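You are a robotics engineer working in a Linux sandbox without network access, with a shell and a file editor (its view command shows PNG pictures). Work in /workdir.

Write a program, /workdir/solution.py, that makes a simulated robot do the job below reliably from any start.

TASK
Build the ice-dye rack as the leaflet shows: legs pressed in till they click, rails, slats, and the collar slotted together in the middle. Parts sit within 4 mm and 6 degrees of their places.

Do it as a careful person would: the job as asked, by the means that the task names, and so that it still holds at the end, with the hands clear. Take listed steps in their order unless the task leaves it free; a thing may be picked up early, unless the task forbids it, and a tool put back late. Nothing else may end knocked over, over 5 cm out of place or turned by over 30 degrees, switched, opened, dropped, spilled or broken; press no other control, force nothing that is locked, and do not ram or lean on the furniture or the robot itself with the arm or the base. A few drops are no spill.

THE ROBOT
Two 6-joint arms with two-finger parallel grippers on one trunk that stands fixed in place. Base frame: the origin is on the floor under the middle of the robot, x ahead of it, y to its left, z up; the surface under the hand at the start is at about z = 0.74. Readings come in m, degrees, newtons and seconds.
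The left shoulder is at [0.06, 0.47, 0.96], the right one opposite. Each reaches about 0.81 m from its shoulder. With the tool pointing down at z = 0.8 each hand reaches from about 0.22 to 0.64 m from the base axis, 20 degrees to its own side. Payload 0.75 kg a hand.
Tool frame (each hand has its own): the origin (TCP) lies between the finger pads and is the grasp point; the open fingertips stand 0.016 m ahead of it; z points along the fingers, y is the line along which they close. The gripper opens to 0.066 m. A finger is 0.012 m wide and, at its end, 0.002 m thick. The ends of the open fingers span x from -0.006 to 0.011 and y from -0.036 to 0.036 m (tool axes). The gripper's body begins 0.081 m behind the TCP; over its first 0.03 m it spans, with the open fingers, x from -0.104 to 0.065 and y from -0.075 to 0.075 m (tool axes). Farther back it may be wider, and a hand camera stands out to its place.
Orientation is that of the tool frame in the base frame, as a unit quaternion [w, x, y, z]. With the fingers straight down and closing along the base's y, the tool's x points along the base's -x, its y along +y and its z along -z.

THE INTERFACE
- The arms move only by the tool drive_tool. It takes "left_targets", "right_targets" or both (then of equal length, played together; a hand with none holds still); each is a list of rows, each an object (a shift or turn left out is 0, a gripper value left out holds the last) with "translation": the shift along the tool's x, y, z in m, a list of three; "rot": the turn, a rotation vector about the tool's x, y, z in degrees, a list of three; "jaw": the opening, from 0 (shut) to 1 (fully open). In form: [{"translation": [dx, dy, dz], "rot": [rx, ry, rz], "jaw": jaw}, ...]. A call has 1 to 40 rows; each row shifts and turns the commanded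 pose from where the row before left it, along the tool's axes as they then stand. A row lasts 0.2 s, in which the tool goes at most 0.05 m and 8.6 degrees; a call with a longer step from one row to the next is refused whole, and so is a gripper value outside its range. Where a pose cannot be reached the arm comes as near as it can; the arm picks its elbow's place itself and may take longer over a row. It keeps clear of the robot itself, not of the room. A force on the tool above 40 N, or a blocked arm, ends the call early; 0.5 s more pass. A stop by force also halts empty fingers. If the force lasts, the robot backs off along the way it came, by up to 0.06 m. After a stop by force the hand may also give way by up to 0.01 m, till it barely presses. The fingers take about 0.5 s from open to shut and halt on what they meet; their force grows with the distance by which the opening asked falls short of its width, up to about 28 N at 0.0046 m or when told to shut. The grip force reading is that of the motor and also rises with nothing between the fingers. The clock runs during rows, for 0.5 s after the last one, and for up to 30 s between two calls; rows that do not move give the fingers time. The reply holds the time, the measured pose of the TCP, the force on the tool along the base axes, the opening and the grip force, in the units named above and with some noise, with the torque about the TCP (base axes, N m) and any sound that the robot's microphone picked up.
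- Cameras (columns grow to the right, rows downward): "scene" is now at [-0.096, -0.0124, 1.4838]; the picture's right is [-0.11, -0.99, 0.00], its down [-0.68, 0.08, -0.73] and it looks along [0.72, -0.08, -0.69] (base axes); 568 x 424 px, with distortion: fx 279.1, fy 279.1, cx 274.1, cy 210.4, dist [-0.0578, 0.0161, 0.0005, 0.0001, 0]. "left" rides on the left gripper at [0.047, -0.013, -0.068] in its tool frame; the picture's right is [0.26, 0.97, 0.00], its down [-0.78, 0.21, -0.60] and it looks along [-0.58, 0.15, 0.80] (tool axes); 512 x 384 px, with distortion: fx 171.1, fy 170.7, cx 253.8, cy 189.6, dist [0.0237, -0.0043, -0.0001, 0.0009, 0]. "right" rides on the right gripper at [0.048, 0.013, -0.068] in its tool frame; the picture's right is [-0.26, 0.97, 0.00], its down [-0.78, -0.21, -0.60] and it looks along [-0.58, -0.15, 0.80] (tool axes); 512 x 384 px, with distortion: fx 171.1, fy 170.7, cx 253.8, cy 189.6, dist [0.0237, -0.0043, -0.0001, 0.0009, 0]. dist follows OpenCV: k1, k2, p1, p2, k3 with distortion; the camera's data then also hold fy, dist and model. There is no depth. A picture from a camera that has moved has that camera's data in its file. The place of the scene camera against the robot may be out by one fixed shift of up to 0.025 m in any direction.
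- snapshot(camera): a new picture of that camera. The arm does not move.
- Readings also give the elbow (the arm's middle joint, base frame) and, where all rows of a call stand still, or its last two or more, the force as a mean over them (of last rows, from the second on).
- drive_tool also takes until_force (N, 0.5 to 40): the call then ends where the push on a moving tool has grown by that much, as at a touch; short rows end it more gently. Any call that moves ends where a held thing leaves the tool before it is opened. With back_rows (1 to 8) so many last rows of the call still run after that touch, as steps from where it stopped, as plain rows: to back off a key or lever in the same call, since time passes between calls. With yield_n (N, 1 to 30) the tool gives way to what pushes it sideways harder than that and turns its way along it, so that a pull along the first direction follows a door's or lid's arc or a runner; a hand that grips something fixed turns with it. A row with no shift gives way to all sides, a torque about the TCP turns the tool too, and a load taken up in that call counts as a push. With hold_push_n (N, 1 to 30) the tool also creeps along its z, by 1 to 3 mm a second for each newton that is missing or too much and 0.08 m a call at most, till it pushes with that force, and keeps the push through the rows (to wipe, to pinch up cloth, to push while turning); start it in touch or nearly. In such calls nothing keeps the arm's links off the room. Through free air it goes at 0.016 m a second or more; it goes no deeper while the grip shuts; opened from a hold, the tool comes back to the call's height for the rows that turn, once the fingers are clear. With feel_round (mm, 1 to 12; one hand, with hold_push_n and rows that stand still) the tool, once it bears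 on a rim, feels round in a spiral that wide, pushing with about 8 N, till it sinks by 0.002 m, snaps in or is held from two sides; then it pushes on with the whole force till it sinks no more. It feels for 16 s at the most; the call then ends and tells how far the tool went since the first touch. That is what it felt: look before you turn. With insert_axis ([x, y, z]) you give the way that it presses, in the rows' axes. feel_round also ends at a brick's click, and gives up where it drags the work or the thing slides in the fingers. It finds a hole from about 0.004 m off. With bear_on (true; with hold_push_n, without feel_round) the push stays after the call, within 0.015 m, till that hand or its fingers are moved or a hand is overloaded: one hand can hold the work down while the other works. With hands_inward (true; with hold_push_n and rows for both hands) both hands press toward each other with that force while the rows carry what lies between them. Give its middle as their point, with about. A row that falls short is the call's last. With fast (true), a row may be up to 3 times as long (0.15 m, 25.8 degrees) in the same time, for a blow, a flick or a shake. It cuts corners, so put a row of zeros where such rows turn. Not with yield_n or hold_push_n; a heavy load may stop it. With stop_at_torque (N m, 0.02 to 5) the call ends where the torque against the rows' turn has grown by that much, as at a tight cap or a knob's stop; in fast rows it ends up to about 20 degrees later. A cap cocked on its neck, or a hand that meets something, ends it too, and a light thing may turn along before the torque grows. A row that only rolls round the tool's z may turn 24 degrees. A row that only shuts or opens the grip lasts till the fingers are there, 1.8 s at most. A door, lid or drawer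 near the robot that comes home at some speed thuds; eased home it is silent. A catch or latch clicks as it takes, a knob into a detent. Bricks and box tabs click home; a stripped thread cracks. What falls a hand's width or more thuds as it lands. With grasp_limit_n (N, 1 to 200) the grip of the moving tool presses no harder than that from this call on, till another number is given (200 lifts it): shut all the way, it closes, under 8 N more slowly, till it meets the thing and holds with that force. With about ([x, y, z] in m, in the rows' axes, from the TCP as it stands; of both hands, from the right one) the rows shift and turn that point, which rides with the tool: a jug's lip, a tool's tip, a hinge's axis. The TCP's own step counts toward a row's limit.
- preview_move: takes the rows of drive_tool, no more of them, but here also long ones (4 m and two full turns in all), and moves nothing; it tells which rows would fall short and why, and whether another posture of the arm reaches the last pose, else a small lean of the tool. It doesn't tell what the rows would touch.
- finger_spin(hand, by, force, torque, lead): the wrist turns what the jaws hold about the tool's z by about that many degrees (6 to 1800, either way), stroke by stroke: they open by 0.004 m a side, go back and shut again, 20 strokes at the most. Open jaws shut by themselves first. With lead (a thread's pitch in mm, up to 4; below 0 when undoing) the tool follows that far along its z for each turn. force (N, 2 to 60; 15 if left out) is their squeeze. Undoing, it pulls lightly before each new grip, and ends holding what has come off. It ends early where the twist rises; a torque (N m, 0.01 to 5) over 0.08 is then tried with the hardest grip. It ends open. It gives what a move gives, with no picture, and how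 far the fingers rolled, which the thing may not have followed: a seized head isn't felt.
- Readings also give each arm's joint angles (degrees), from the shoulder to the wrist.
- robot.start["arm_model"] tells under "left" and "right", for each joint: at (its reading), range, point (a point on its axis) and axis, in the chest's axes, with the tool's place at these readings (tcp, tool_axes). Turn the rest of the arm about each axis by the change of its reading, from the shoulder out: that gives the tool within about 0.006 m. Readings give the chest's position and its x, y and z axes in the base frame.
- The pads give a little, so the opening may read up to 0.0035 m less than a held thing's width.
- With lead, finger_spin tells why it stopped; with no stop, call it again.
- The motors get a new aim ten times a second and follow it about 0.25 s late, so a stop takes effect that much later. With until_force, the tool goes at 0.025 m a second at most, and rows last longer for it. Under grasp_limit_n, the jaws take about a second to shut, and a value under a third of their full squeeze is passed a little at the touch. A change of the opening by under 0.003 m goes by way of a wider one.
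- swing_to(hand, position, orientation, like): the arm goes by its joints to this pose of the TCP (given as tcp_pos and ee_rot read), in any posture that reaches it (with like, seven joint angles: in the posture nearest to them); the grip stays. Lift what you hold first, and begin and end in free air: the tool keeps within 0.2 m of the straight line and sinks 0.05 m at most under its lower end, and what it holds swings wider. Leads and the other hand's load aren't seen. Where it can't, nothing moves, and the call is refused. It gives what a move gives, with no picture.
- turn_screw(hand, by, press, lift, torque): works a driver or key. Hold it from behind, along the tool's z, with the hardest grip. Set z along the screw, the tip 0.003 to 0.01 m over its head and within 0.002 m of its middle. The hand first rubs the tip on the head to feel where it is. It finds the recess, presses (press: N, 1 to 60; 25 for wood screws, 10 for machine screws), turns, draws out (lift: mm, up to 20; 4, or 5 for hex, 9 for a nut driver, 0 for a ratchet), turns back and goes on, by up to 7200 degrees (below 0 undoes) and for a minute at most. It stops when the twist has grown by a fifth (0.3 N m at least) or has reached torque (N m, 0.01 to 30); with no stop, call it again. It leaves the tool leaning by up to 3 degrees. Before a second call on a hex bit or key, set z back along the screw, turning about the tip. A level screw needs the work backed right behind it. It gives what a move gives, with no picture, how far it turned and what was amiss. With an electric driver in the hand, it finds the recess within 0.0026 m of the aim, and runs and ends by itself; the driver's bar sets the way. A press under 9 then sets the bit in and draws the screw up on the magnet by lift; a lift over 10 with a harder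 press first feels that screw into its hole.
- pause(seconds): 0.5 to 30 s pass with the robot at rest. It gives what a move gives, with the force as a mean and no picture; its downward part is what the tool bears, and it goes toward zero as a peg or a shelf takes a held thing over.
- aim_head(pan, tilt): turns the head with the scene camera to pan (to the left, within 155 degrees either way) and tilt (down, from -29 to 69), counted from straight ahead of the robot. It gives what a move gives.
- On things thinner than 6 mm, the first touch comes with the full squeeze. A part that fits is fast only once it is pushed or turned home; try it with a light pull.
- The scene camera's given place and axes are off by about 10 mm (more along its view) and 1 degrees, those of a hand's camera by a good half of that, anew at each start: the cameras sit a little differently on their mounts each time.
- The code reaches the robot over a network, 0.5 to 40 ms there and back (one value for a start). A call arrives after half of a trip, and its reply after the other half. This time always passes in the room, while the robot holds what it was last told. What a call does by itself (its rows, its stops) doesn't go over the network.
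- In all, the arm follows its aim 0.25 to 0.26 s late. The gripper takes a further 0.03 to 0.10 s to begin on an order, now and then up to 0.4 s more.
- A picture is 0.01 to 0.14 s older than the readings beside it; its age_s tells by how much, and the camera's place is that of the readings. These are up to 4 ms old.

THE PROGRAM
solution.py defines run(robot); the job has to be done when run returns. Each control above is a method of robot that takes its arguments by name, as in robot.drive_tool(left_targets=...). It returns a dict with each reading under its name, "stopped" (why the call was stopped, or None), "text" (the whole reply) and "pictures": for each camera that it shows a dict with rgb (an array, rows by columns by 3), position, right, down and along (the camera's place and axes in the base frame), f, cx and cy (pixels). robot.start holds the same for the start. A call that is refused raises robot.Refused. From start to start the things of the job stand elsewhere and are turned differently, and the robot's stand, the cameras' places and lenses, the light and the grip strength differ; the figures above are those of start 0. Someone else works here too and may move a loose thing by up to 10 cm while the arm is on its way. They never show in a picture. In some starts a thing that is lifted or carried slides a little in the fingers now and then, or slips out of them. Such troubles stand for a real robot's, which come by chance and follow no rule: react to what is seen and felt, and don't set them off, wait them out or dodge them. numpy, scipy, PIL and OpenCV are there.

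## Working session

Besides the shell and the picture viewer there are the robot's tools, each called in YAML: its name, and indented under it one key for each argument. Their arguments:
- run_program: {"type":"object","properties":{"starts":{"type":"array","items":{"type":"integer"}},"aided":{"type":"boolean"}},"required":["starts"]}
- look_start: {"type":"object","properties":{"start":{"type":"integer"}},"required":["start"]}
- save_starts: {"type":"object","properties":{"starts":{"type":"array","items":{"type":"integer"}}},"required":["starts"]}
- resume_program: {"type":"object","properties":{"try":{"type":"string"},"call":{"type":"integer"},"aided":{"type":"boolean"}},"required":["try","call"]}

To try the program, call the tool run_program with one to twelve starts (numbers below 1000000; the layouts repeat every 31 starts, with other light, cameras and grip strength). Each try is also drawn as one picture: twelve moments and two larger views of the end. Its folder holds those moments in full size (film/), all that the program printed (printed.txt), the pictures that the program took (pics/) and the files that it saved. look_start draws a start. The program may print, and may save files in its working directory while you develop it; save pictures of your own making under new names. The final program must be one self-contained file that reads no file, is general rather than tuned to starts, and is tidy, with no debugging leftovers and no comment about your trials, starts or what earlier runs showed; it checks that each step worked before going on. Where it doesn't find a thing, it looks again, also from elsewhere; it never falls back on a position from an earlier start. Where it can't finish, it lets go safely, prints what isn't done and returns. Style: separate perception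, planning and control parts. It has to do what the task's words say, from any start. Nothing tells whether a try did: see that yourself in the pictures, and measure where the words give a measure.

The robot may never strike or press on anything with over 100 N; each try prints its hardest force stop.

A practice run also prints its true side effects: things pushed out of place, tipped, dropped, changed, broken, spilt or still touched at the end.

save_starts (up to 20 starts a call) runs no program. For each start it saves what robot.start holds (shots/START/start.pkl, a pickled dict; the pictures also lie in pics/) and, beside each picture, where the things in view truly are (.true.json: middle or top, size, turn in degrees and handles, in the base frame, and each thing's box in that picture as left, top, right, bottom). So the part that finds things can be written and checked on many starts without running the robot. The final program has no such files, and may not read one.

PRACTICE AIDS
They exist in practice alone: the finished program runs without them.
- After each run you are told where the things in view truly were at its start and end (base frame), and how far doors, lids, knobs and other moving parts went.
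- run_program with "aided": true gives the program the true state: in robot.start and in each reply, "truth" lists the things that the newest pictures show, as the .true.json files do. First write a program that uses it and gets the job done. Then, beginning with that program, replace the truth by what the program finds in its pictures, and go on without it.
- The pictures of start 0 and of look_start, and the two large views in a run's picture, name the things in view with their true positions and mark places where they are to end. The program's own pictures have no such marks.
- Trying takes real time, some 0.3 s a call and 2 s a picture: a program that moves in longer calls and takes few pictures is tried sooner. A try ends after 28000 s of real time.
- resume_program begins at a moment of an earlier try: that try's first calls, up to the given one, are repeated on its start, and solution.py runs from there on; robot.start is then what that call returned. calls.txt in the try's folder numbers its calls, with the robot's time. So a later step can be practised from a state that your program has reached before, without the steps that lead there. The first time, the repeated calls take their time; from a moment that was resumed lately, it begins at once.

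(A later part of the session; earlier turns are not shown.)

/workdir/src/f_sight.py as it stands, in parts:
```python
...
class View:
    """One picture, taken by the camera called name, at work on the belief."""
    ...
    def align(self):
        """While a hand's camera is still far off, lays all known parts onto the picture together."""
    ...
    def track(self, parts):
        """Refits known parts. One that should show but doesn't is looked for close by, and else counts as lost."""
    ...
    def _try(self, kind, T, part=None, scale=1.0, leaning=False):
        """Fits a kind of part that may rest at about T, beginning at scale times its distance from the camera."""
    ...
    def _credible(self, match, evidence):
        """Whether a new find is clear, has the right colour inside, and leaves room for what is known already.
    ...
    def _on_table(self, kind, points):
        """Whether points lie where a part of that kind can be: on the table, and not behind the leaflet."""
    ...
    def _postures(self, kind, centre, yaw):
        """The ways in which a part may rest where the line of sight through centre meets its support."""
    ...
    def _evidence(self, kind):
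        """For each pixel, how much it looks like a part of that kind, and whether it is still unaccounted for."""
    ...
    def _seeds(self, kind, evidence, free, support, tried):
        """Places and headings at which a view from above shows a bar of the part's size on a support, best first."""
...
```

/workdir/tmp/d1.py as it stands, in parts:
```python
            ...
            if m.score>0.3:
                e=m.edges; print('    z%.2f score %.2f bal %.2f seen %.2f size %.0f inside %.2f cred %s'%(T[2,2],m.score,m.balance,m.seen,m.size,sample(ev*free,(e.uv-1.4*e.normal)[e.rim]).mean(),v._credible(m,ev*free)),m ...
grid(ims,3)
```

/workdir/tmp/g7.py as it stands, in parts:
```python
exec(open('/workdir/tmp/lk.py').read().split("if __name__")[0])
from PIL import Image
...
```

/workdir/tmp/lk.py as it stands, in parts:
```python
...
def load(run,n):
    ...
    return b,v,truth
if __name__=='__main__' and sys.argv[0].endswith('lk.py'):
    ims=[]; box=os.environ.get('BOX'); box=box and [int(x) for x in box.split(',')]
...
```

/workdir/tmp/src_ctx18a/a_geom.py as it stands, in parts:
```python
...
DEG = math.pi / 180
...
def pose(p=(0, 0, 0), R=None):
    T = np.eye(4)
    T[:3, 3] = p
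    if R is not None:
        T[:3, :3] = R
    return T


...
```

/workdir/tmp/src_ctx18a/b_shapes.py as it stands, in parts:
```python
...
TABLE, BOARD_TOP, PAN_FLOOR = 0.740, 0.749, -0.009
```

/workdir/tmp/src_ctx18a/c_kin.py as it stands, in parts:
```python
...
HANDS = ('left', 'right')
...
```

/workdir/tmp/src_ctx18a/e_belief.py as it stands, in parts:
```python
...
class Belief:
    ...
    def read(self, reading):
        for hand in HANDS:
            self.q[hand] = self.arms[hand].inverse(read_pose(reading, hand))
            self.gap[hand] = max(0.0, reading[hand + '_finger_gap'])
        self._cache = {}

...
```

```bash
cd /workdir; for s in 1269 1270; do echo == $s; grep -v "steer\|grip\|bear\|ANCHOR" runs/055_start$s/debug.txt | cut -c1-210 | awk 'NR>14' | head -${N:-105}; done
```

```text
== 1269
  38.2   20    look 9 right lo4:0.96/0.9 d[ 0.4 -0.2  0.1] [ 0.  -0.  -0.1] pa1:0.77/0.6 d[ 0.4 -0.2  0.1] [ 0.  0. -0.] lo5:0.97/0.4 le17:0.94/1.0 sh8:0.88/0.1
  43.0   20   < take = True
  44.5   20   > deliver lo4 seat(long wall 370 -248)
  44.5   20    > lower lo4 r[site [ 1.8  0.  12.7] lean -0 open 32 c0.0] seat(long wall 370 -248) [ 0. -0.  0.  0. -0.  0.]
  45.7   20     look 10 right pa1:0.75/0.2 d[ 0.2 -0.2  0.3] [-0.  0.  0.] lo4:0.84/0.6 d[-0.2  0.1 -0.5] [-0.1  0.1  0. ] lo5:0.93/0.6 sh8:0.90/0.4 le20:0.80/0.1
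  49.9   20    < lower = True
  49.9   20    > release lo4 r[site [ 1.8  0.  12.7] lean -0 open 32 c0.0] seat(long wall 370 -248)
  54.3   20     look 11 right pa1:0.73/0.8 d[ 0.  -0.3  0. ] [ 0. -0. -0.] lo4:0.94/0.9 d[ 0.2 -0.3  0.6] [ 0.2 -0.3  0.2] lo5:0.93/0.9 sh8:0.80/0.4 le18:0.93/1.0 le17:0.93/1.0
  54.3   20    < release = 
  54.3   20  < move = True
  54.3   20  > move plan c0.6 le17 r[site [ 0.7  0.  13. ] lean -15 open 40 c0.0] -> r[site [ 0.7  0.  13. ] lean -15 open 40 c0.0] seat(leg 490 -284)
  54.3   20   > take le17 r[site [ 0.7  0.  13. ] lean -15 open 40 c0.0]
  57.4   20    look 12 right le17:0.71/1.0 d[ 1.3  1.6 -1.2] [-0.3  0.1  0. ] pa1:0.88/0.7 d[ 1.6  1.9 -1.1] [-0.3  0.1  0.1] le18:0.68/1.0 lo4:0.94/0.5 lo5:0.93/0.9 ra3:0.86/0.1
  59.0   21    look 13 right le17:0.78/1.0 d[-0.3  0.1 -0. ] [ 0.  -0.1  0.1] pa1:0.87/0.4 d[-0.3  0.  -0.2] [ 0.  -0.1  0.1] le18:0.73/1.0 lo4:0.89/0.3 lo5:0.93/0.6
  63.9   21   < take = True
  65.5   21   > deliver le17 seat(leg 490 -284)
  65.5   21    > lower le17 r[site [ 0.6  0.  12.7] lean -15 open 40 c0.0] seat(leg 490 -284) [ 0.  0. -0. -0. -0.  0.]
  68.5   21     look 14 right pa1:0.92/0.1 d[ 1.  -0.3  0.2] [-0.  -0.1 -0.1] le17:0.85/0.6 d[-0.4 -0.   0.5] [-0.1  0.2  0. ] lo5:0.90/0.5 sh7:0.91/0.2 sh8:0.84/0.2
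  72.8   21    < lower = True
  72.8   21    > release le17 r[site [ 0.6  0.  12.7] lean -15 open 40 c0.0] seat(leg 490 -284)
  77.1   21     look 15 right pa1:0.92/0.1 d[ 0.3 -0.2  0.2] [ 0.  -0.  -0.1] le17:0.78/1.0 d[ 0.1 -0.2  1.2] [ 0.4  0.3 -0.1] lo5:0.87/0.5 sh7:0.96/0.8 sh8:0.87/0.4 le19:0.91/1.0
  77.1   21    < release = 
  77.1   21  < move = True
  77.1   21  > move plan c0.6 le18 r[site [ 2.  0. 11.] lean 0 open 40 c0.0] -> r[site [ 2.  0. 11.] lean 0 open 40 c0.0] seat(leg 490 -344)
  77.1   21   > take le18 r[site [ 2.  0. 11.] lean 0 open 40 c0.0]
  80.7   21    look 16 right le18:0.83/1.0 d[ 0.1 -0.8 -0.2] [0.  0.  0.1] pa1:0.88/0.7 d[ 0.  -1.1 -0.2] [0.  0.  0.1] lo4:0.88/0.3 lo5:0.92/0.4
  82.1   21    look 17 right le18:0.79/1.0 d[ 0.  0. -0.] [-0. -0.  0.] pa1:0.85/0.5 d[ 0.1 -0.1  0. ] [-0.  -0.   0.1] lo4:0.86/0.3 lo5:0.92/0.2
  87.5   21   < take = True
  89.0   21   > deliver le18 seat(leg 490 -344)
  89.0   21    > lower le18 r[site [0.8 1.3 9.6] lean -0 open 40 c0.0] seat(leg 490 -344) [-0. -0. -0. -0. -0. -0.]
  92.3   21     look 18 right pa1:0.25/0.0 bad d[1.1 0.2 0.8] [ 0.1  0.  -0. ] le18:0.72/0.5 d[ 0.2 -0.  -0.3] [-0.  0. -0.] lo5:0.94/0.8 le17:0.82/0.9 le19:0.96/1.0
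  96.5   21    < lower = True
  96.5   21    > release le18 r[site [0.8 1.3 9.6] lean -0 open 40 c0.0] seat(leg 490 -344)
 100.9   21     look 19 right le18:0.79/1.0 d[0.  0.  0.3] [ 0.1 -0.1 -0. ] le17:0.89/0.4 lo5:0.94/0.9 sh7:0.97/0.8 le20:0.83/0.5
 100.9   21    < release = 
 100.9   21  < move = True
 100.9   21  > drag_pan plan c1.5 pa1 r[site [-1.2 98.6 16. ] lean -15 open 24 c0.1] -> r[site [-1.2 98.6 16. ] lean -15 open 24 c0.0] seat(pan 428 25)
 100.9   21   > take pa1 r[site [-1.2 98.6 16. ] lean -15 open 24 c0.1]
 104.4   21    look 20 right pa1:0.91/0.3 d[ 0.2 -0.8 -0.3] [ 0. -0.  0.] ra3:0.92/1.0
 107.0   22    look 21 right pa1:0.87/0.3 d[-0.2 -0.3  0.2] [-0.1 -0.   0. ] ra3:0.83/1.0 d[-0.2 -0.1 -0.1] [-0.2 -0.   0.1]
 112.0   22   < take = True
 119.8   22  > inspect pa1
 126.1   22   look 22 left bo0:0.57/0.2 d[ 0.4  0.4 -0.6] [-0.  -0.1  0.1] pa1:0.95/0.6 d[-0.1 -1.9 -0.5] [-0.  -0.1  1.1] ra3:0.84/0.3 lo5:0.90/0.4 sl13:0.96/0.4 sl14:0.97/0.8
 126.1   22  > move plan c0.4 le19 r[site [-1.1  0.  13.9] lean -30 open 40 c0.0] -> r[site [-1.1  0.  13.9] lean -30 open 40 c0.2] seat(leg 105 68)
 129.8   22   > take le19 r[site [-1.1  0.  13.9] lean -30 open 40 c0.0]
 132.6   23    look 23 right le19:0.81/1.0 d[-0.5  0.1  1.1] [-0.  -0.1 -0.1] le20:0.79/1.0
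 134.1   23    look 24 right le19:0.91/1.0 d[-0.1 -0.3 -0.2] [ 0. -0. -0.] le20:0.88/0.7
 138.8   23   < take = True
 140.3   23   > deliver le19 seat(leg 105 68)
 140.3   23    > lower le19 r[site [ 2.3  2.3 10.4] lean -29 open 40 c0.1] seat(leg 105 68) [ 0.  0. -0.  0. -0.  0.]
 144.7   23     look 25 right pa1:0.86/0.5 d[ 0.3  0.2 -0.1] [ 0.  -0.1  0.1] le19:0.76/0.6 d[ 0.1  0.1 -0.8] [-0.2 -0.8  0. ] ra2:0.87/0.7 ra3:0.60/0.1 bad
 146.7   23     look 26 right pa1:0.84/0.5 d[ 0.  -0.1 -0.1] [ 0.  0. -0.] ra2:0.88/0.4
 156.9   23     SOUND 'snap'
 156.9   23     DESCENDED True h -0.0 beside 2.8 ['snap']
 156.9   23    < lower = True
 156.9   23    > release le19 r[site [ 2.3  2.3 10.4] lean -29 open 40 c0.1] seat(leg 105 68)
 161.5   23     look 27 right pa1:0.85/0.4 d[ 1.2 -0.2 -0.9] [-0.1 -0.1 -0.4] le19:0.75/0.7 d[ 2.   0.3 -1.2] [ 0.1 -0.1 -0.5] ra3:0.86/0.9 ra2:0.92/0.3 sl14:0.93/0.4 sl13:0.96/0.8 sl11:0.96/1.0
 161.5   23    < release = 
 161.5   23    ACCEPT? le19 [-0.  0. -0.] 0.0 mm 0.3 deg
 161.5   23  < move = True
 161.5   24  > move plan c3.3 le17 r[site [ 5.4  0.  10.6] lean 45 open 40 c0.0] -> r[site [ 5.4  0.  10.6] lean 45 open 40 c2.7] seat(leg 105 -68)
 161.5   24   > take le17 r[site [ 5.4  0.  10.6] lean 45 open 40 c0.0]
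 165.8   24    look 28 right le17:0.83/1.0 d[1.2 0.  0.1] [ 0.1 -0.1 -0.1] le18:0.89/1.0 lo5:0.90/0.8 sh7:0.94/0.9 sh8:0.92/0.8
 167.2   24    look 29 right le17:0.81/1.0 d[ 0.  -0.3  0.1] [ 0.1 -0.1  0. ] lo5:0.81/0.4 sh7:0.94/0.5 le18:0.89/1.0 sh8:0.91/0.7
 172.0   24   < take = True
 173.5   24   > deliver le17 seat(leg 105 -68)
 173.5   24  < move = True
 173.5   24  > put_down le17
 173.5   24   > deliver le17 seat(leg 490 -284)
 173.5   24    > lower le17 r[site [-1.2  4.4  9.2] lean 45 open 40 c0.0] seat(leg 490 -284) [ 0.  0. -0. -0. -0.  0.]
 181.0   24     look 30 right pa1:0.88/0.4 d[1.5 0.2 0.9] [-0.1  0.1 -0.2] le17:0.75/0.4 d[-0.5 -0.1  0.2] [ 0.6 -0.1  0.2] le18:0.72/1.0 lo5:0.94/0.5 sh7:0.92/0.3 le20:0.81/0.4
 186.1   24    < lower = True
 186.1   24    > release le17 r[site [-1.2  4.4  9.2] lean 45 open 40 c0.0] seat(leg 490 -284)
 190.4   25     look 31 right pa1:0.85/0.4 d[0.2 0.4 0. ] [-0.1 -0.  -0. ] le17:0.79/1.0 d[0.  0.3 0.1] [ 0.  -0.5  0.1] le18:0.83/1.0 lo5:0.92/0.9 sh7:0.89/0.4 sh8:0.87/0.5 le20:0.87/0.6
 190.4   25    < release = 
 190.4   26  > move plan c2.4 le17 r[site [ 3.1  0.  12. ] lean 15 open 40 c0.0] -> r[site [ 3.1  0.  12. ] lean 15 open 40 c0.1] seat(leg 394 16)
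 190.4   26   > take le17 r[site [ 3.1  0.  12. ] lean 15 open 40 c0.0]
 196.1   26    look 32 right le17:0.75/1.0 d[ 0.8 -0.5  0.3] [ 0.1  0.1 -0.1] pa1:0.76/0.1 d[ 1.1 -0.5  0.9] [ 0.1  0.1 -0.1] le18:0.79/1.0 lo5:0.92/1.0 sh7:0.97/0.6 sh8:0.73/0.7 le20:0.89/1.0
 197.8   26    look 33 right le17:0.79/1.0 d[-0.2  0.1 -0.1] [-0.1  0.1  0. ] lo5:0.94/1.0 sh7:0.96/0.5 le18:0.80/1.0 sh8:0.68/0.4 le20:0.88/1.0
 202.7   26   < take = True
 204.2   26   > deliver le17 seat(leg 394 16)
 204.2   26    > lower le17 r[site [-2.8 -1.6 11.7] lean 15 open 40 c0.1] seat(leg 394 16) [-0. -0. -0.  0.  0.  0.]
 208.0   26     look 34 right pa1:0.92/0.3 d[1.1 0.7 0.2] [-0.   0.1  0. ] le17:0.65/0.5 d[ 0.2 -0.1  0.5] [-0.1  0.5 -0. ] lo4:0.90/0.5
 212.2   26    < lower = True
 212.2   26    > release le17 r[site [-2.8 -1.6 11.7] lean 15 open 40 c0.1] seat(leg 394 16)
 216.5   26     look 35 right pa1:0.91/0.5 d[ 0.2  0.3 -0.1] [-0.1 -0.1  0. ] le17:0.81/1.0 d[ 0.2  0.1 -0.3] [-0.2  0.1 -0. ] lo4:0.88/1.0
 216.5   26    < release = 
 216.5   26  < move = True
 216.5   27  > move plan c0.3 le17 l[site [-1.1  0.  13.9] lean -30 open 40 c0.0] -> l[site [-1.1  0.  13.9] lean -30 open 40 c0.0] seat(leg -105 68)
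 220.1   27   > take le17 l[site [-1.1  0.  13.9] lean -30 open 40 c0.0]
 224.2   27    look 36 left le17:0.89/1.0 d[ 0.7 -1.5  0.4] [ 0.   0.1 -0.2] pa1:0.88/0.4 d[ 0.8 -1.4  0. ] [ 0.   0.1 -0.2] le19:0.54/0.2 bad ra3:0.91/0.2 lo4:0.90/0.2 sl14:0.97/0.7
 225.7   27    look 37 left le17:0.91/1.0 d[-0.1 -0.1 -0. ] [-0.1 -0.1 -0. ] pa1:0.89/0.3 d[ 0.1 -0.   0.1] [-0.1 -0.  -0. ] ra3:0.74/0.1 lo4:0.88/0.1 sl14:0.96/0.5 lo5:0.90/0.1
 230.4   27   < take = True
 232.0   27   > deliver le17 seat(leg -105 68)
 232.0   27    > lower le17 l[site [ 0.   0.9 13.5] lean -30 open 40 c0.0] seat(leg -105 68) [-0. -0.  0.  0. -0.  0.]
 233.8   27     look 38 left pa1:0.84/0.4 d[-0.6  0.4  0.2] [ 0.1 -0.1  0.1] le17:0.90/0.7 d[-0.9 -0.1 -0.6] [ 0.9 -0.8 -0.2] lo4:0.94/0.4
 235.8   27     look 39 left pa1:0.79/0.3 d[-0.1  0.2  0. ] [ 0. -0.  0.] lo4:0.92/0.2 d[ 0.   0.2 -0. ] [-0. -0.  0.]
 245.1   27     SOUND 'snap'
 245.1   27     DESCENDED True h 0.4 beside 0.4 ['snap']
 245.1   27    < lower = True
 245.1   27    > release le17 l[site [ 0.   0.9 13.5] lean -30 open 40 c0.0] seat(leg -105 68)
 249.5   27     look 40 left pa1:0.79/0.4 d[0.1 0.1 0. ] [-0.1 -0.  -0.1] le17:0.79/0.7 d[-0.1  0.1  0.2] [-0.1  0.1 -0.1] lo4:0.93/0.4 lo5:0.93/0.7
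 249.5   27    < release = 
 249.5   27    ACCEPT? le17 [ 0.  0. -0.] 0.0 mm 0.1 deg
 249.5   27  < move = True
== 1270
  44.6   23    look 9 left ra3:0.82/0.7 d[ 0.3  0.6 -0.1] [-0.   0.   0.1] pa1:0.69/0.3 d[0.1 0.3 0.3] [0.  0.1 0. ] ra2:0.83/0.5 sl11:0.99/0.9 sl13:0.94/0.2
  49.6   23   < take = True
  51.1   23   > deliver ra3 seat(rail 310 256)
  51.1   23    > lower ra3 l[site [-20.7   0.    7.6] lean -0 open 40 c0.0] seat(rail 310 256) [ 0. -0.  0.  0. -0.  0.]
  52.4   23     look 10 left pa1:0.68/0.2 d[ 0.7  0.8 -0.8] [-0.1 -0.1 -0.1] ra3:0.81/0.5 d[ 0.1 -0.   0.1] [-0.   0.1  0.2] ra2:0.81/0.5 sl11:0.41/0.1 bad sl13:0.98/0.8 sl12:0.97/0.3
  56.5   23    < lower = True
  56.5   23    > release ra3 l[site [-20.7   0.    7.6] lean -0 open 40 c0.0] seat(rail 310 256)
  60.6   24     look 11 left pa1:0.65/0.6 d[-0.1 -0.4 -0. ] [-0.   0.1  0.1] ra3:0.78/0.7 d[-0.2  0.3 -0.1] [ 0.1 -0.   0.1] ra2:0.80/0.7 sl11:0.83/0.1 sl12:0.98/0.5 sl10:0.93/0.2 sl13:0.97/0.7
  60.6   24    < release = 
  60.6   24  < move = True
  60.6   24  > drag_pan plan c1.4 pa1 r[site [ 2.  98.6 14. ] lean 0 open 24 c0.0] -> r[site [ 2.  98.6 14. ] lean 0 open 24 c0.0] seat(pan 379 -33)
  64.1   24   > take pa1 r[site [ 2.  98.6 14. ] lean 0 open 24 c0.0]
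  67.9   24    look 12 right pa1:0.93/0.4 d[ 0.6 -1.3 -0.4] [ 0.  -0.  -0.1] ra2:0.93/1.0 sl11:0.97/0.8 ra3:0.77/1.0
  69.5   24    look 13 right pa1:0.87/0.3 d[ 0. -0. -0.] [ 0.1 -0.   0.1] ra2:0.88/1.0 sl11:0.95/0.4
  74.0   24   < take = True
  81.7   24  > inspect pa1
  84.5   25   look 14 right bo0:0.83/0.1 d[ 0.5 -0.1 -0. ] [-0.   0.   0.1] pa1:0.93/0.7 d[-0.3 -0.4 -0.3] [ 0.   0.  -0.1] ra2:0.85/0.3 sl11:0.98/1.0 sl13:0.98/1.0 le19:0.94/0.3
  84.5   25  > move plan c0.1 le17 r[site [ 0.7  0.  13. ] lean -15 open 40 c0.0] -> r[site [ 0.7  0.  13. ] lean -15 open 40 c0.0] seat(leg 105 68)
  84.5   25   > take le17 r[site [ 0.7  0.  13. ] lean -15 open 40 c0.0]
  88.2   25    look 15 right le17:0.64/1.0 d[ 1.1 -1.3  1.1] [-0.1 -0.2 -0.1] lo5:0.88/0.7 sh7:0.91/0.9 sh8:0.93/0.8 le19:0.93/0.5 le18:0.84/0.9
  89.9   26    look 16 right le17:0.59/1.0 d[-0.3 -0.1  0.1] [ 0.   0.1 -0. ] sh7:0.91/0.5 lo5:0.93/0.7 sh8:0.79/0.5 le18:0.79/0.7
  94.5   26   < take = True
  96.0   26   > deliver le17 seat(leg 105 68)
  96.0   26    > lower le17 r[site [-0.  -0.9 11.5] lean -15 open 40 c0.0] seat(leg 105 68) [ 0.  0. -0. -0. -0.  0.]
 100.4   26     look 17 right pa1:0.89/0.4 d[ 0.3  0.6 -0.1] [-0.1 -0.   0.1] le17:0.72/0.6 d[-0.9 -0.1 -0.2] [ 0.3 -0.2 -0. ] ra3:0.77/0.3 sl13:0.80/0.1
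 101.6   26     look 18 right pa1:0.78/0.4 d[0.1 0.2 0.2] [-0.1  0.   0. ] ra3:0.71/0.1 d[0.1 0.1 0.1] [-0.1  0.1  0. ] sl13:0.84/0.2
 112.0   26     SOUND 'snap'
 112.0   26     DESCENDED True h 0.3 beside 0.5 ['snap']
 112.0   26    < lower = True
 112.0   26    > release le17 r[site [-0.  -0.9 11.5] lean -15 open 40 c0.0] seat(leg 105 68)
 116.7   26     look 19 right pa1:0.81/0.3 d[-0.  -0.2 -0.1] [-0.  0.  0.] le17:0.69/0.7 d[-0.2 -0.2 -0.2] [-0.  0.  0.] sl11:0.96/0.7 ra3:0.85/0.3 ra2:0.85/1.0 sl13:0.97/1.0
 116.7   26    < release = 
 116.7   26    ACCEPT? le17 [ 0.1 -0.   0. ] 0.1 mm 0.0 deg
 116.7   26  < move = True
 116.7   27  > move plan c0.4 le18 r[site [-1.1  0.  13.9] lean -30 open 40 c0.0] -> r[site [-1.1  0.  13.9] lean -30 open 40 c0.1] seat(leg 105 -68)
 116.7   27   > take le18 r[site [-1.1  0.  13.9] lean -30 open 40 c0.0]
 121.2   27    look 20 right le18:0.65/1.0 d[-1.   0.2 -0.3] [ 0.2  0.2 -0.2] le20:0.81/1.0
 123.4   27    look 21 right le18:0.85/1.0 d[ 0.3  0.1 -0.3] [0.  0.2 0. ] le20:0.78/1.0
 127.9   27   < take = True
 129.4   27   > deliver le18 seat(leg 105 -68)
 129.4   27    > lower le18 r[site [-0.7 -0.7 13.5] lean -30 open 40 c0.1] seat(leg 105 -68) [-0. -0. -0. -0. -0. -0.]
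 132.7   27     look 22 right pa1:0.92/0.5 d[ 0.2 -0.1  0.9] [-0.  0.  0.] le18:0.80/0.7 d[ 0.6  0.  -0.7] [-0.3 -0.7  0.1] sl11:0.97/0.6 ra2:0.83/1.0 sl13:0.96/0.5 ra3:0.87/0.7
 134.1   27     look 23 right pa1:0.88/0.5 d[-0.3  0.2 -0. ] [-0.  -0.1  0.1] sl11:0.97/0.5 d[-0.3  0.1 -0.2] [-0.1 -0.1  0.1] ra2:0.85/1.0 sl13:0.94/0.3 ra3:0.90/0.5
 143.0   27     SOUND 'snap'
 143.0   27     DESCENDED True h 0.3 beside 0.3 ['snap']
 143.0   27    < lower = True
 143.0   27    > release le18 r[site [-0.7 -0.7 13.5] lean -30 open 40 c0.1] seat(leg 105 -68)
 147.7   28     look 24 right pa1:0.79/0.4 d[-0.2 -0.6  0.1] [-0. -0. -0.] le18:0.68/0.7 d[-0.3 -0.5  0.1] [-0.2 -0.   0.1] sl11:0.99/1.0 ra2:0.89/0.8 sl13:0.98/0.9 ra3:0.84/0.7
 147.7   28    < release = 
 147.7   28    ACCEPT? le18 [ 0.1 -0.   0.1] 0.1 mm 0.2 deg
 147.7   28  < move = True
 147.7   28  > move plan c0.0 le19 r[site [ 2.  0. 11.] lean 0 open 40 c0.0] -> r[site [ 2.  0. 11.] lean 0 open 40 c0.0] seat(leg -105 68)
 147.7   28   > take le19 r[site [ 2.  0. 11.] lean 0 open 40 c0.0]
 151.0   28    look 25 right le19:0.82/1.0 d[ 0.6 -0.1 -0.2] [-0.1  0.2 -0.1] pa1:0.85/0.4 d[1.1 0.6 0. ] [-0.   0.1 -0. ] lo4:0.86/0.4 lo5:0.94/0.6 sh8:0.92/0.6 sh7:0.91/1.0
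 152.4   28    look 26 right le19:0.77/1.0 d[-0.  -0.2 -0.2] [0.  0.  0.1] pa1:0.88/0.3 d[-0.1 -0.6 -0.3] [ 0.  -0.   0.2] lo4:0.84/0.3 lo5:0.92/0.5 sh8:0.84/0.6 sh7:0.79/0.5
 157.0   28   < take = True
 158.6   28   > deliver le19 seat(leg -105 68)
 158.6   28    TEST PAN SHIFT
 158.6   28    > lower le19 r[site [-0.2 -0.7  9.7] lean 0 open 40 c0.0] seat(leg -105 68) [ 0.  0. -0.  0. -0.  0.]
 159.9   28     look 27 right pa1:0.07/0.5 LOST d[ 0.2 -0.   0. ] [ 0.   0.  -0.1] le19:0.79/0.5 d[ 0.2 -0.1  0.1] [ 0.1  0.1 -0. ] lo4:0.90/0.5 lo5:0.92/0.5 le18:0.08/1.0 bad sh8:0.85/1.0
 159.9   28    < lower = False
 159.9   28    > find_pan left
 161.9   29     look 28 scene bo0:0.81/0.9 pa1:0.70/1.0 ra2:0.85/1.0 ra3:0.87/1.0 lo4:0.90/1.0 lo5:0.95/1.0 sh7:0.95/1.0 sh8:0.94/1.0 sl10:0.96/1.0 sl11:0.96/1.0 sl12:0.96/1.0 sl13:0.96/1.0 sl14:0.96/1.0 le17:0
 161.9   29    > lower le19 r[site [-0.1 -0.7 10. ] lean 0 open 40 c0.0] seat(leg -105 68) [ 0.  0. -0. -0. -0.  0.]
 164.9   29     look 29 right pa1:0.93/0.4 d[0.2 0.6 0.1] [ 0.   0.1 -0. ] le19:0.67/0.5 d[-0.2 -0.1  0.2] [ 0.   0.3 -0. ] lo4:0.92/0.2 lo5:0.81/0.2 sh8:0.83/0.7
 166.8   29     look 30 right pa1:0.87/0.4 d[-0.1 -0.3 -0.1] [ 0.  -0.   0.1] lo4:0.90/0.2 lo5:0.86/0.1 sh8:0.92/0.4
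 177.3   29     SOUND 'snap'
 177.3   29     DESCENDED True h -0.8 beside 0.9 ['snap']
 177.3   29    < lower = True
 177.3   29    > release le19 r[site [-0.1 -0.7 10. ] lean 0 open 40 c0.0] seat(leg -105 68)
 181.5   29     look 31 right pa1:0.81/0.5 d[-0.1 -0.1  0.2] [-0.   0.   0.1] le19:0.80/0.8 d[-0.   0.2  0.1] [-0.1  0.1  0.1] le18:0.88/0.8 lo4:0.91/0.2 lo5:0.81/0.2 sh8:0.88/0.7
 181.5   29    < release = 
 181.5   29    ACCEPT? le19 [ 0. -0. -0.] 0.0 mm 0.1 deg
 181.5   29  < move = True
 181.5   30  < pan_place (seat(leg -105 -68) seat(rail 0 -68) seat(rail 0 68) seat(slat -72 0) seat(slat -36 0) seat(slat 0 0) seat(slat 36 0) seat(slat 72 0) seat(long wall 0 -46) seat(long wall 0 46) seat(sho
 181.5   31  > move plan c5.2 le20 r[site [-11.5   0.  -25. ] lean -15 open 40 c0.7] HANDOVER -> l[site [-9.1  0.  23.9] lean 45 open 40 c0.6] seat(leg -105 -68)
 181.5   31   > take le20 r[site [-11.5   0.  -25. ] lean -15 open 40 c0.7]
 186.3   31    look 32 right le20:0.82/1.0 d[0.1 0.7 0.3] [-0.1 -0.1  0. ] sh8:0.84/0.3 sh7:0.95/0.4
 187.7   31    look 33 right le20:0.77/1.0 d[-0.3 -0.   0. ] [-0.  -0.2 -0. ] sh8:0.89/0.7 sh7:0.91/0.4
 192.3   31   < take = True
 194.0   31   > deliver le20 seat(leg -105 -68)
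 194.0   31    > hand_over le20 plan c4.3 le20 r[site [ 10.5  -0.  -24.6] lean -15 open 0 c0.0] HANDOVER -> l[site [-9.1  0.  23.9] lean 45 open 40 c0.6] seat(leg -105 -68)
 200.1   32     look 34 right le20:0.83/0.5 d[-0.2 -0.2 -0.1] [ 0.2 -1.3  0.1] pa1:0.88/0.3 d[-0.3  1.   0.6] [-0.  0. -0.] le18:0.82/0.7 sl11:0.98/1.0 ra2:0.82/0.8
 200.1   32     > take le20 l[site [-9.1  0.  23.9] lean 45 open 38 c0.0]
 203.2   32      look 35 left le20:0.89/0.9 d[-0.1 -0.1 -0.1] [ 0.3 -0.  -0.2] pa1:0.79/0.5 d[ 0.2 -0.5  0.2] [ 0.2  0.  -0.1] le18:0.75/0.7 sl11:0.96/0.3
 204.6   32      look 36 left le20:0.77/0.9 d[ 0.   0.2 -0.1] [ 0.1 -0.1 -0.2] pa1:0.77/0.4 d[ 0.3  0.  -0.2] [-0.  -0.  -0.1] le18:0.61/0.7 sl11:0.93/0.2
 209.1   32     < take = True
 214.2   32    TEST LET GO
 214.2   32    > let_go le20
 228.1   32  > recover
 232.2   32  > search
 234.1   33   look 37 left bo0:0.85/0.3 d[ 1.  -1.3  0.4] [-0.   0.   0.1] pa1:0.75/0.5 d[ 1.1 -0.7  0.6] [-0.1  0.   0.1] ra2:0.71/1.0 ra3:0.83/0.5 sl10:0.98/1.0 sl11:0.98/1.0 sl12:0.98/1.0 sl13:0.97/0.6 sl14:
 234.1   33  < search = True
 234.1   47  > move plan c8.6 le20 l[site [-11.5   0.   11. ] lean -15 open 29 c1.6] -> l[site [-11.5   0.   11. ] lean -15 open 40 c1.3] seat(leg 394 28)
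 234.1   47   > take le20 l[site [-11.5   0.   11. ] lean -15 open 29 c1.6]
 251.4   48    look 38 left le20:0.82/1.0 d[ 0.1 -0.2  0.1] [ 0.1 -1.9 -0.3] pa1:0.97/0.2 d[-0.3 -0.2  0.2] [ 0.1  0.  -0.1] sl11:0.93/0.6 sl13:0.98/0.7 sl14:0.98/0.7
 252.8   48    look 39 left le20:0.00/1.0 LOST d[-0.   0.   0.1] [-0.1 -0.   0. ] pa1:0.75/0.2 d[0.1 0.1 0.4] [-0.1 -0.   0. ] sl11:0.97/0.5 sl13:0.98/0.6 sl14:0.98/0.5
 254.1   48   < take = False
 254.1   48  < move = True
 254.1   48  > search
 257.6   49   look 40 left bo0:0.81/0.4 d[0.9 0.9 0.2] [-0.2 -0.  -0. ] pa1:0.70/0.5 d[0.9 0.8 0.4] [-0.2 -0.  -0. ] ra2:0.80/0.6 ra3:0.82/0.6 sl10:0.95/0.2 sl11:0.98/0.8 sl12:0.99/1.0 sl13:0.98/1.0 sl14:0.99/1
 257.6   49  < search = True
 257.6   50  > move plan c8.2 le20 l[site [-10.5   0.  -28.9] lean 15 open 40 c2.9] HANDOVER -> r[site [-9.1  0.  23.9] lean 45 open 40 c0.1] seat(leg -105 -68)
 257.6   50   > take le20 l[site [-10.5   0.  -28.9] lean 15 open 40 c2.9]
 263.4   50    look 41 left le20:0.92/1.0 d[ 0.8  0.1 -1.5] [-0.5 -1.2  1.1] pa1:0.78/0.5 d[ 0.4  0.6 -0.3] [-0.2 -0.1  0.1] le18:0.83/0.8 le17:0.58/0.8 bad sl11:0.98/0.6 le19:0.92/0.5
```

```bash
cd /workdir && grep -v "steer\|grip\|bear\|ANCHOR" runs/055_start1269/debug.txt | cut -c1-230 | awk '$1>249' | grep -v "release\|< move\|< take = True" | head -90
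```

```text
 249.5   27     look 40 left pa1:0.79/0.4 d[0.1 0.1 0. ] [-0.1 -0.  -0.1] le17:0.79/0.7 d[-0.1  0.1  0.2] [-0.1  0.1 -0.1] lo4:0.93/0.4 lo5:0.93/0.7
 249.5   27    ACCEPT? le17 [ 0.  0. -0.] 0.0 mm 0.1 deg
 249.5   28  > move plan c2.2 le18 r[site [ 0.7  0.  13. ] lean -15 open 40 c0.0] -> r[site [ 0.7  0.  13. ] lean -15 open 40 c0.0] seat(leg 394 16)
 253.9   28   > take le18 r[site [ 0.7  0.  13. ] lean -15 open 40 c0.0]
 256.1   28    look 41 right le18:0.78/1.0 d[ 0.3 -0.4  0.9] [ 0.1  0.1 -0. ] lo5:0.88/0.3 sh7:0.95/1.0 sh8:0.86/0.7 le20:0.90/0.4
 257.6   28    look 42 right le18:0.70/1.0 d[ 0.4 -0.1 -0.1] [-0.   0.1 -0. ] lo5:0.94/0.4 sh7:0.94/0.8 sh8:0.75/0.3
 263.9   29   > deliver le18 seat(leg 394 16)
 263.9   29    > lower le18 r[site [ 0.8  0.2 12.8] lean -15 open 40 c0.0] seat(leg 394 16) [ 0.  0.  0. -0.  0.  0.]
 267.2   29     look 43 right pa1:0.88/0.4 d[ 0.7 -1.3 -0.8] [0.1 0.  0.1] le18:0.86/0.6 d[-0.2 -0.  -0.2] [ 0.1 -0.  -0. ]
 271.4   29    < lower = True
 275.5   29     look 44 right pa1:0.90/0.5 d[-0.  -0.1  0. ] [-0.   0.  -0.2] le18:0.84/1.0 d[ 0.4 -0.2  0.2] [-0.   0.1 -0. ] ra3:0.88/0.7
 275.5   29  > move plan c0.2 le18 r[site [ 3.1  0.  12. ] lean 15 open 40 c0.1] -> r[site [ 3.1  0.  12. ] lean 15 open 40 c0.1] seat(leg -105 -68)
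 275.5   29   > take le18 r[site [ 3.1  0.  12. ] lean 15 open 40 c0.1]
 280.9   29    look 45 right le18:0.78/1.0 d[1.6 0.2 0.3] [0.1 0.3 0. ] pa1:0.88/0.5 d[1.8 0.2 0.1] [-0.   0.2  0. ] le17:0.82/0.8 lo4:0.86/1.0
 282.4   29    look 46 right le18:0.79/1.0 d[-0.1  0.  -0.2] [-0.1  0.1  0. ] pa1:0.93/0.3 d[-0.2  0.1 -0.1] [-0.  -0.   0.1] le17:0.76/0.2 lo4:0.88/0.8
 288.7   29   > deliver le18 seat(leg -105 -68)
 288.7   29    TEST PAN SHIFT
 288.7   29    > lower le18 r[site [-1.4 -2.4 11.7] lean 15 open 40 c0.1] seat(leg -105 -68) [ 0.  0.  0. -0. -0.  0.]
 296.2   29     look 47 right pa1:0.09/0.4 bad d[1.  0.7 0.9] [-0.1  0.2 -0.1] le18:0.63/0.4 d[-0.1 -0.1  1. ] [-0.2  0.5 -0. ] lo4:0.78/0.2 lo5:0.92/0.7 sh7:0.67/0.1
 298.1   30     look 48 right pa1:0.11/0.4 bad d[-0.   0.1 -0. ] [-0. -0.  0.] lo5:0.93/0.4 d[-0.1  0.2 -0. ] [-0.  0.  0.] lo4:0.76/0.2
 312.9   30     DESCENDED False h -11.2 beside 8.3 []
 315.2   30    < lower = False
 315.2   30    > lower le18 r[site [-1.3 -2.5 12.7] lean 15 open 40 c0.0] seat(leg -105 -68) [-0.  0.  0.  0. -0. -0.]
 321.4   30     look 49 right pa1:0.12/0.2 bad d[1.2 0.8 0. ] [-0.   0.1 -0. ] le18:0.66/0.4 d[ 1.4  0.  -2.2] [-0.1  1.9 -0. ] lo4:0.92/1.0 lo5:0.97/1.0
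 322.7   30     look 50 right pa1:0.21/0.2 bad d[-0.1  0.   0.2] [ 0.1 -0.  -0. ] lo5:0.96/1.0 d[-0.1  0.  -0.1] [ 0.1 -0.1  0. ] lo4:0.92/0.8 le20:0.90/1.0
 336.7   30     DESCENDED False h -9.0 beside 3.2 []
 339.0   30    < lower = False
 339.0   30    > lower le18 r[site [-1.6 -2.9 10.4] lean 13 open 40 c0.0] seat(leg -105 -68) [-0.4 -1.2  0.  -0.   0.  -1.8]
 340.5   30     look 51 right pa1:0.21/0.2 bad d[ 0.2 -0.   0.1] [-0.  0. -0.] le18:0.69/0.4 d[-0.1  0.   0.2] [-0.   1.1 -0. ] lo5:0.96/1.0 lo4:0.92/1.0
 342.5   30     look 52 right pa1:0.21/0.2 bad d[ 0.  -0.1  0.2] [ 0.  0. -0.] lo5:0.96/1.0 d[-0.1 -0.1  0.1] [ 0.  0. -0.] lo4:0.93/0.8 le20:0.91/1.0
 357.3   30     DESCENDED False h -9.2 beside 2.7 []
 359.6   30    < lower = False
 359.6   30    > lower le18 r[site [-1.5 -2.7 10.7] lean 12 open 40 c0.0] seat(leg -105 -68) [ 1.6  1.3  0.  -0.   0.   4.8]
 361.1   30     look 53 right pa1:0.13/0.2 bad d[-0.1 -0.1 -0.1] [-0.  0.  0.] le18:0.67/0.4 d[ 0.5  0.  -1. ] [-0.3  0.6 -0. ] lo5:0.95/1.0 lo4:0.88/0.4 sh7:0.90/0.5
 362.4   30     look 54 right pa1:0.18/0.1 bad d[ 0.   0.1 -0. ] [-0.  0. -0.] lo5:0.96/1.0 d[-0.   0.1  0. ] [-0.  0. -0.] lo4:0.79/0.2 sh7:0.93/0.5 le20:0.90/0.5
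 378.7   31     DESCENDED False h -8.1 beside 1.9 []
 381.0   31    < lower = False
 381.0   31  > put_down le18
 381.0   31   > deliver le18 seat(leg 490 -284)
 381.0   31    > lower le18 r[site [-1.5 -2.9  9.6] lean 11 open 40 c0.0] seat(leg 490 -284) [ 0. -0.  0. -0. -0.  0.]
 382.9   31     look 55 right pa1:0.08/0.2 bad d[-0.8 -0.1 -0.5] [-0.1 -0.   0.1] le18:0.68/0.4 d[-0.4 -0.   0.7] [ 0.1 -0.   0. ] sh7:0.89/0.3 lo5:0.93/1.0 sh8:0.43/0.3 bad
 387.2   31    < lower = True
 391.6   31     look 56 right pa1:0.07/0.1 bad d[-0.1 -0.2 -0.1] [ 0. -0.  0.] le18:0.76/1.0 d[-0.1 -0.3  0.2] [ 0.2 -0.1  0.1] lo5:0.91/1.0 sh7:0.98/0.6 sh8:0.49/0.4 bad le20:0.93/1.0
 391.6   31  > move plan c0.3 le18 r[site [-1.1  0.  13.9] lean -30 open 40 c0.0] -> r[site [-1.1  0.  13.9] lean -30 open 40 c0.0] seat(leg 105 -68)
 391.6   31   > take le18 r[site [-1.1  0.  13.9] lean -30 open 40 c0.0]
 395.4   31    look 57 right le18:0.83/1.0 d[ 1.  -0.8  1.2] [ 0.  -0.1 -0. ] pa1:0.16/0.6 LOST d[ 0.8 -0.6  0.5] [ 0. -0. -0.] lo5:0.85/0.5 sh7:0.96/0.7 le17:0.10/1.0 bad
 397.9   32    look 58 right le18:0.83/1.0 d[ 0.3 -0.1 -0. ] [-0. -0. -0.] pa1:0.24/0.2 LOST d[ 0.4 -0.1  0.1] [-0.  -0.1 -0. ] lo5:0.97/0.4 sh7:0.95/0.6 le17:0.09/0.3 bad
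 404.4   32   > deliver le18 seat(leg 105 -68)
 404.4   32    > find_pan left
 407.1   32     look 59 scene bo0:0.74/0.9 pa1:0.19/0.9 LOST ra2:0.79/1.0 ra3:0.84/1.0 lo4:0.92/1.0 lo5:0.93/1.0 sh7:0.82/1.0 sh8:0.94/1.0 sl10:0.95/1.0 sl11:0.95/1.0 sl12:0.95/1.0 sl13:0.95/1.0 sl14:0.95/1.0 le17:0.00/1.0 bad le1
 411.1   33     look 60 left bo0:0.75/0.3 d[-0.1 -0.6 -0.8] [-0.1 -0.   0.1] pa1:0.15/0.6 LOST d[-0.  -0.5 -0.6] [-0.1 -0.   0.2] ra3:0.77/0.2 lo4:0.93/0.7 lo5:0.93/1.0 le17:0.00/0.3 bad le19:0.12/1.0 bad
 414.7   34     look 61 left bo0:0.60/0.4 d[0.6 0.6 0.3] [-0.   0.  -0.1] pa1:0.10/0.7 LOST d[0.3 0.8 0.3] [-0.   0.  -0.1] lo4:0.85/1.0 lo5:0.93/1.0 le17:0.08/1.0 bad le19:0.19/0.4 bad
 417.0   35     look 62 left bo0:0.63/0.4 d[ 0.3  0.  -0.2] [-0.   0.  -0.1] pa1:0.11/0.7 LOST d[ 0.2  0.3 -0.1] [-0.   0.  -0.1] lo4:0.92/1.0 lo5:0.95/1.0 le17:0.23/1.0 bad le19:0.00/0.1 bad
 421.4   35  TIME CAP
 421.4   35  > finish
 421.4   35   > put_down le18
 421.4   35    > deliver le18 seat(leg 478 -380)
 421.4   35     > lower le18 r[site [-0.8  1.3 12.4] lean -30 open 40 c0.1] seat(leg 478 -380) [ 0.  0.  0. -0. -0. -0.]
 424.9   35      look 63 right le18:0.84/0.7 d[-0.3  0.  -0.2] [-0.2 -0.4  0. ] lo5:0.94/0.7 sh7:0.91/0.6 sh8:0.82/0.5
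 429.3   35     < lower = True
 433.7   35      look 64 right pa1:0.22/0.3 LOST d[-0.   0.  -0.1] [-0.  0.  0.] le18:0.88/1.0 d[ 0.1 -0.3 -0.2] [-0.   0.3  0. ] sh7:0.91/1.0 lo5:0.90/0.7 sh8:0.78/0.4
 436.9   35  END le17 seat(leg -105 68) [0.  0.1 0. ]
 436.9   35  END le19 seat(leg 105 68) [0.  0.1 0.1]
```

```bash
cd /workdir && cat tmp/lk.py; cat > tmp/g8.py <<'EOF'
exec(open('/workdir/tmp/lk.py').read().split("if __name__")[0])
import sys
for n in map(int,sys.argv[2:]):
    b,camera,data,parts,search,truth=load(sys.argv[1],n)
    v=View(b,camera,data)
    if camera in HANDS: v.align()
    v.track(parts)
    ev,free=v._evidence('pan')
    print(n,camera,'pan belief',np.round(b.pose(b.pan)[:3,3],3),b.pan.lost)
    cv2.imwrite('tmp/e%d.png'%n,np.hstack([np.asarray(data['rgb'],np.uint8)[...,::-1],np.repeat((ev*free*255).astype(np.uint8)[...,None],3,2)]))
    for centre,yaw in v._seeds('pan',ev,free,BOARD_TOP,[]):
        for T in v._postures('pan',centre,yaw):
            m=v._try('pan',T)
            print('  seed',np.round(centre,3),round(yaw/DEG),'->',np.round(m.pose[:3,3],3),'score %.2f bal %.2f seen %.2f'%(m.score,getattr(m,'balance',0),m.seen),m.good,v._credible(m,ev*free),v._on_table('pan',m.pose[:3,3]))
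EOF
python3 tmp/g8.py 055_start1269 59 60 61 62
```

```text
# usage: lk.py RUNDIR N [N...]  replays looks and draws overlays.  env: S scale, BOX=x0,y0,x1,y1, PRE=1 (before update), G gamma, RAW=1
exec(open('/workdir/tmp/off.py').read())
def load(run,n):
    start=pickle.load(open(f'/workdir/runs/{run}/looks/start.pkl','rb'))
    st,camera,data,idx,search,truth=pickle.load(open(f'/workdir/runs/{run}/looks/{n:03d}.pkl','rb'))
    b=Belief(start); e,P,parts,q,gap,seen=st
    b.errors,b.P,b.q,b.gap,b.seen_at=e,P,q,gap,seen
    for p,d in zip(b.parts,parts):
        d=dict(d); d['parent']=b.parts[d['parent']] if isinstance(d['parent'],int) else d['parent']
        if d['seat']:
            s=Seat.__new__(Seat); vars(s).update(d['seat']); d['seat']=s
        vars(p).update(d)
    b._cache={}
    data=dict(data,rgb=cv2.imdecode(data['rgb'],1))
    return b,camera,data,[b.parts[i] for i in idx],search,truth
def nm(x): return '%s%d'%(x.kind[:2],(x.rows.start-66)//6)
def replay(run,n):
    b,camera,data,parts,search,truth=load(run,n)
    v=View(b,camera,data)
    if not os.environ.get('PRE'):
        if camera in HANDS: v.align()
        v.track(parts)
        for k in search: v.detect(k,n>8)
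    return b,v,truth
if __name__=='__main__' and sys.argv[0].endswith('lk.py'):
    ims=[]; box=os.environ.get('BOX'); box=box and [int(x) for x in box.split(',')]
    for n in map(int,sys.argv[2:]):
        b,v,truth=replay(sys.argv[1],n)
        print(n,v.name,' '.join('%s:%.2f/%.1f%s'%(nm(p),m.score,m.seen,'' if m.good else '!') for p,m in v.matches.items()))
        S=int(os.environ.get('S',2)); G=float(os.environ.get('G',1))
        if os.environ.get('RAW'): ims.append(draw(v.picture,[],flip=v.name!='scene',scale=S,box=box,gamma=G))
        ims.append(overlay(v,S,box,G))
    grid(ims,int(os.environ.get('C',2)))
59 scene pan belief [ 0.4  -0.06  0.76] True
  seed [0.47 0.03 0.76] 0 -> [0.47 0.02 0.76] score 0.12 bal 0.11 seen 0.98 False False True
  seed [0.39 0.02 0.76] 0 -> [0.4  0.03 0.76] score 0.25 bal 0.17 seen 1.00 False False True
  seed [0.42 0.   0.76] 90 -> [ 0.43 -0.    0.76] score 0.38 bal 0.24 seen 1.00 False False True
  seed [0.47 0.01 0.76] 170 -> [0.47 0.   0.76] score 0.05 bal 0.06 seen 0.98 False False True
  seed [0.44 0.05 0.76] 80 -> [0.43 0.05 0.76] score 0.22 bal 0.20 seen 0.98 False False True
  seed [0.46 0.04 0.76] 45 -> [0.46 0.04 0.76] score 0.14 bal 0.13 seen 1.00 False False True
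  seed [ 0.46 -0.01  0.76] 135 -> [ 0.45 -0.01  0.76] score 0.14 bal 0.12 seen 0.99 False False True
  seed [0.39 0.04 0.76] 0 -> [0.4  0.04 0.76] score 0.25 bal 0.17 seen 1.00 False False True
  seed [0.48 0.04 0.76] 15 -> [0.47 0.04 0.76] score 0.12 bal 0.11 seen 0.98 False False True
60 left pan belief [ 0.4  -0.06  0.76] True
  seed [0.48 0.01 0.76] 90 -> [0.47 0.02 0.76] score 0.23 bal 0.16 seen 0.86 False False True
  seed [0.5  0.04 0.76] 15 -> [0.5  0.03 0.76] score 0.07 bal 0.06 seen 0.79 False False True
  seed [0.5  0.01 0.76] 10 -> [0.51 0.01 0.76] score 0.09 bal 0.07 seen 0.72 False False True
  seed [0.46 0.04 0.76] 45 -> [0.44 0.04 0.76] score 0.15 bal 0.13 seen 0.79 False False True
  seed [ 0.52 -0.01  0.76] 175 -> [ 0.52 -0.02  0.76] score 0.14 bal 0.12 seen 0.75 False False True
  seed [0.41 0.04 0.76] 135 -> [0.41 0.04 0.76] score 0.15 bal 0.14 seen 0.57 False False True
  seed [0.5  0.06 0.76] 15 -> [0.5  0.05 0.76] score 0.09 bal 0.09 seen 0.79 False False True
  seed [ 0.42 -0.01  0.76] 60 -> [ 0.43 -0.    0.76] score 0.17 bal 0.16 seen 0.71 False False True
  seed [0.39 0.   0.76] 0 -> [ 0.39 -0.01  0.76] score 0.32 bal 0.27 seen 0.60 False False True
61 left pan belief [ 0.4  -0.06  0.76] True
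  seed [0.39 0.01 0.76] 175 -> [0.4  0.02 0.76] score 0.21 bal 0.09 seen 0.72 False False True
  seed [ 0.48 -0.01  0.76] 165 -> [ 0.47 -0.    0.76] score 0.06 bal 0.06 seen 0.77 False False True
  seed [0.39 0.03 0.76] 160 -> [0.39 0.02 0.76] score 0.13 bal 0.11 seen 0.55 False False True
  seed [ 0.43 -0.03  0.76] 80 -> [ 0.43 -0.04  0.76] score 0.12 bal 0.09 seen 0.83 False False True
  seed [0.4  0.04 0.76] 145 -> [0.4  0.03 0.76] score 0.13 bal 0.12 seen 0.48 False False True
  seed [ 0.4  -0.01  0.76] 10 -> [ 0.39 -0.01  0.76] score 0.09 bal 0.09 seen 0.67 False False True
  seed [ 0.41 -0.03  0.76] 80 -> [ 0.42 -0.03  0.76] score 0.10 bal 0.07 seen 0.81 False False True
  seed [ 0.47 -0.02  0.76] 135 -> [ 0.46 -0.03  0.76] score 0.08 bal 0.06 seen 0.68 False False True
  seed [0.48 0.01 0.76] 5 -> [0.47 0.01 0.76] score 0.12 bal 0.09 seen 0.61 False False True
62 left pan belief [ 0.4  -0.06  0.76] True
  seed [0.45 0.04 0.76] 90 -> [0.43 0.02 0.76] score 0.78 bal 0.68 seen 0.36 True False True
  seed [0.48 0.   0.76] 175 -> [ 0.47 -0.01  0.76] score 0.19 bal 0.16 seen 0.59 False False True
  seed [0.42 0.06 0.76] 65 -> [0.41 0.05 0.76] score 0.13 bal 0.11 seen 0.36 False False True
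  seed [ 0.48 -0.02  0.76] 170 -> [ 0.47 -0.03  0.76] score 0.12 bal 0.10 seen 0.70 False False True
  seed [0.48 0.02 0.76] 10 -> [0.46 0.02 0.76] score 0.15 bal 0.11 seen 0.52 False False True
  seed [0.47 0.05 0.76] 45 -> [0.46 0.05 0.76] score 0.09 bal 0.08 seen 0.34 False False True
  seed [0.39 0.01 0.76] 175 -> [0.4  0.02 0.76] score 0.23 bal 0.13 seen 0.73 False False True
  seed [0.4  0.04 0.76] 135 -> [0.4  0.05 0.76] score 0.14 bal 0.13 seen 0.51 False False True
  seed [ 0.44 -0.06  0.76] 85 -> [ 0.45 -0.06  0.76] score 0.08 bal 0.08 seen 0.81 False False True
```

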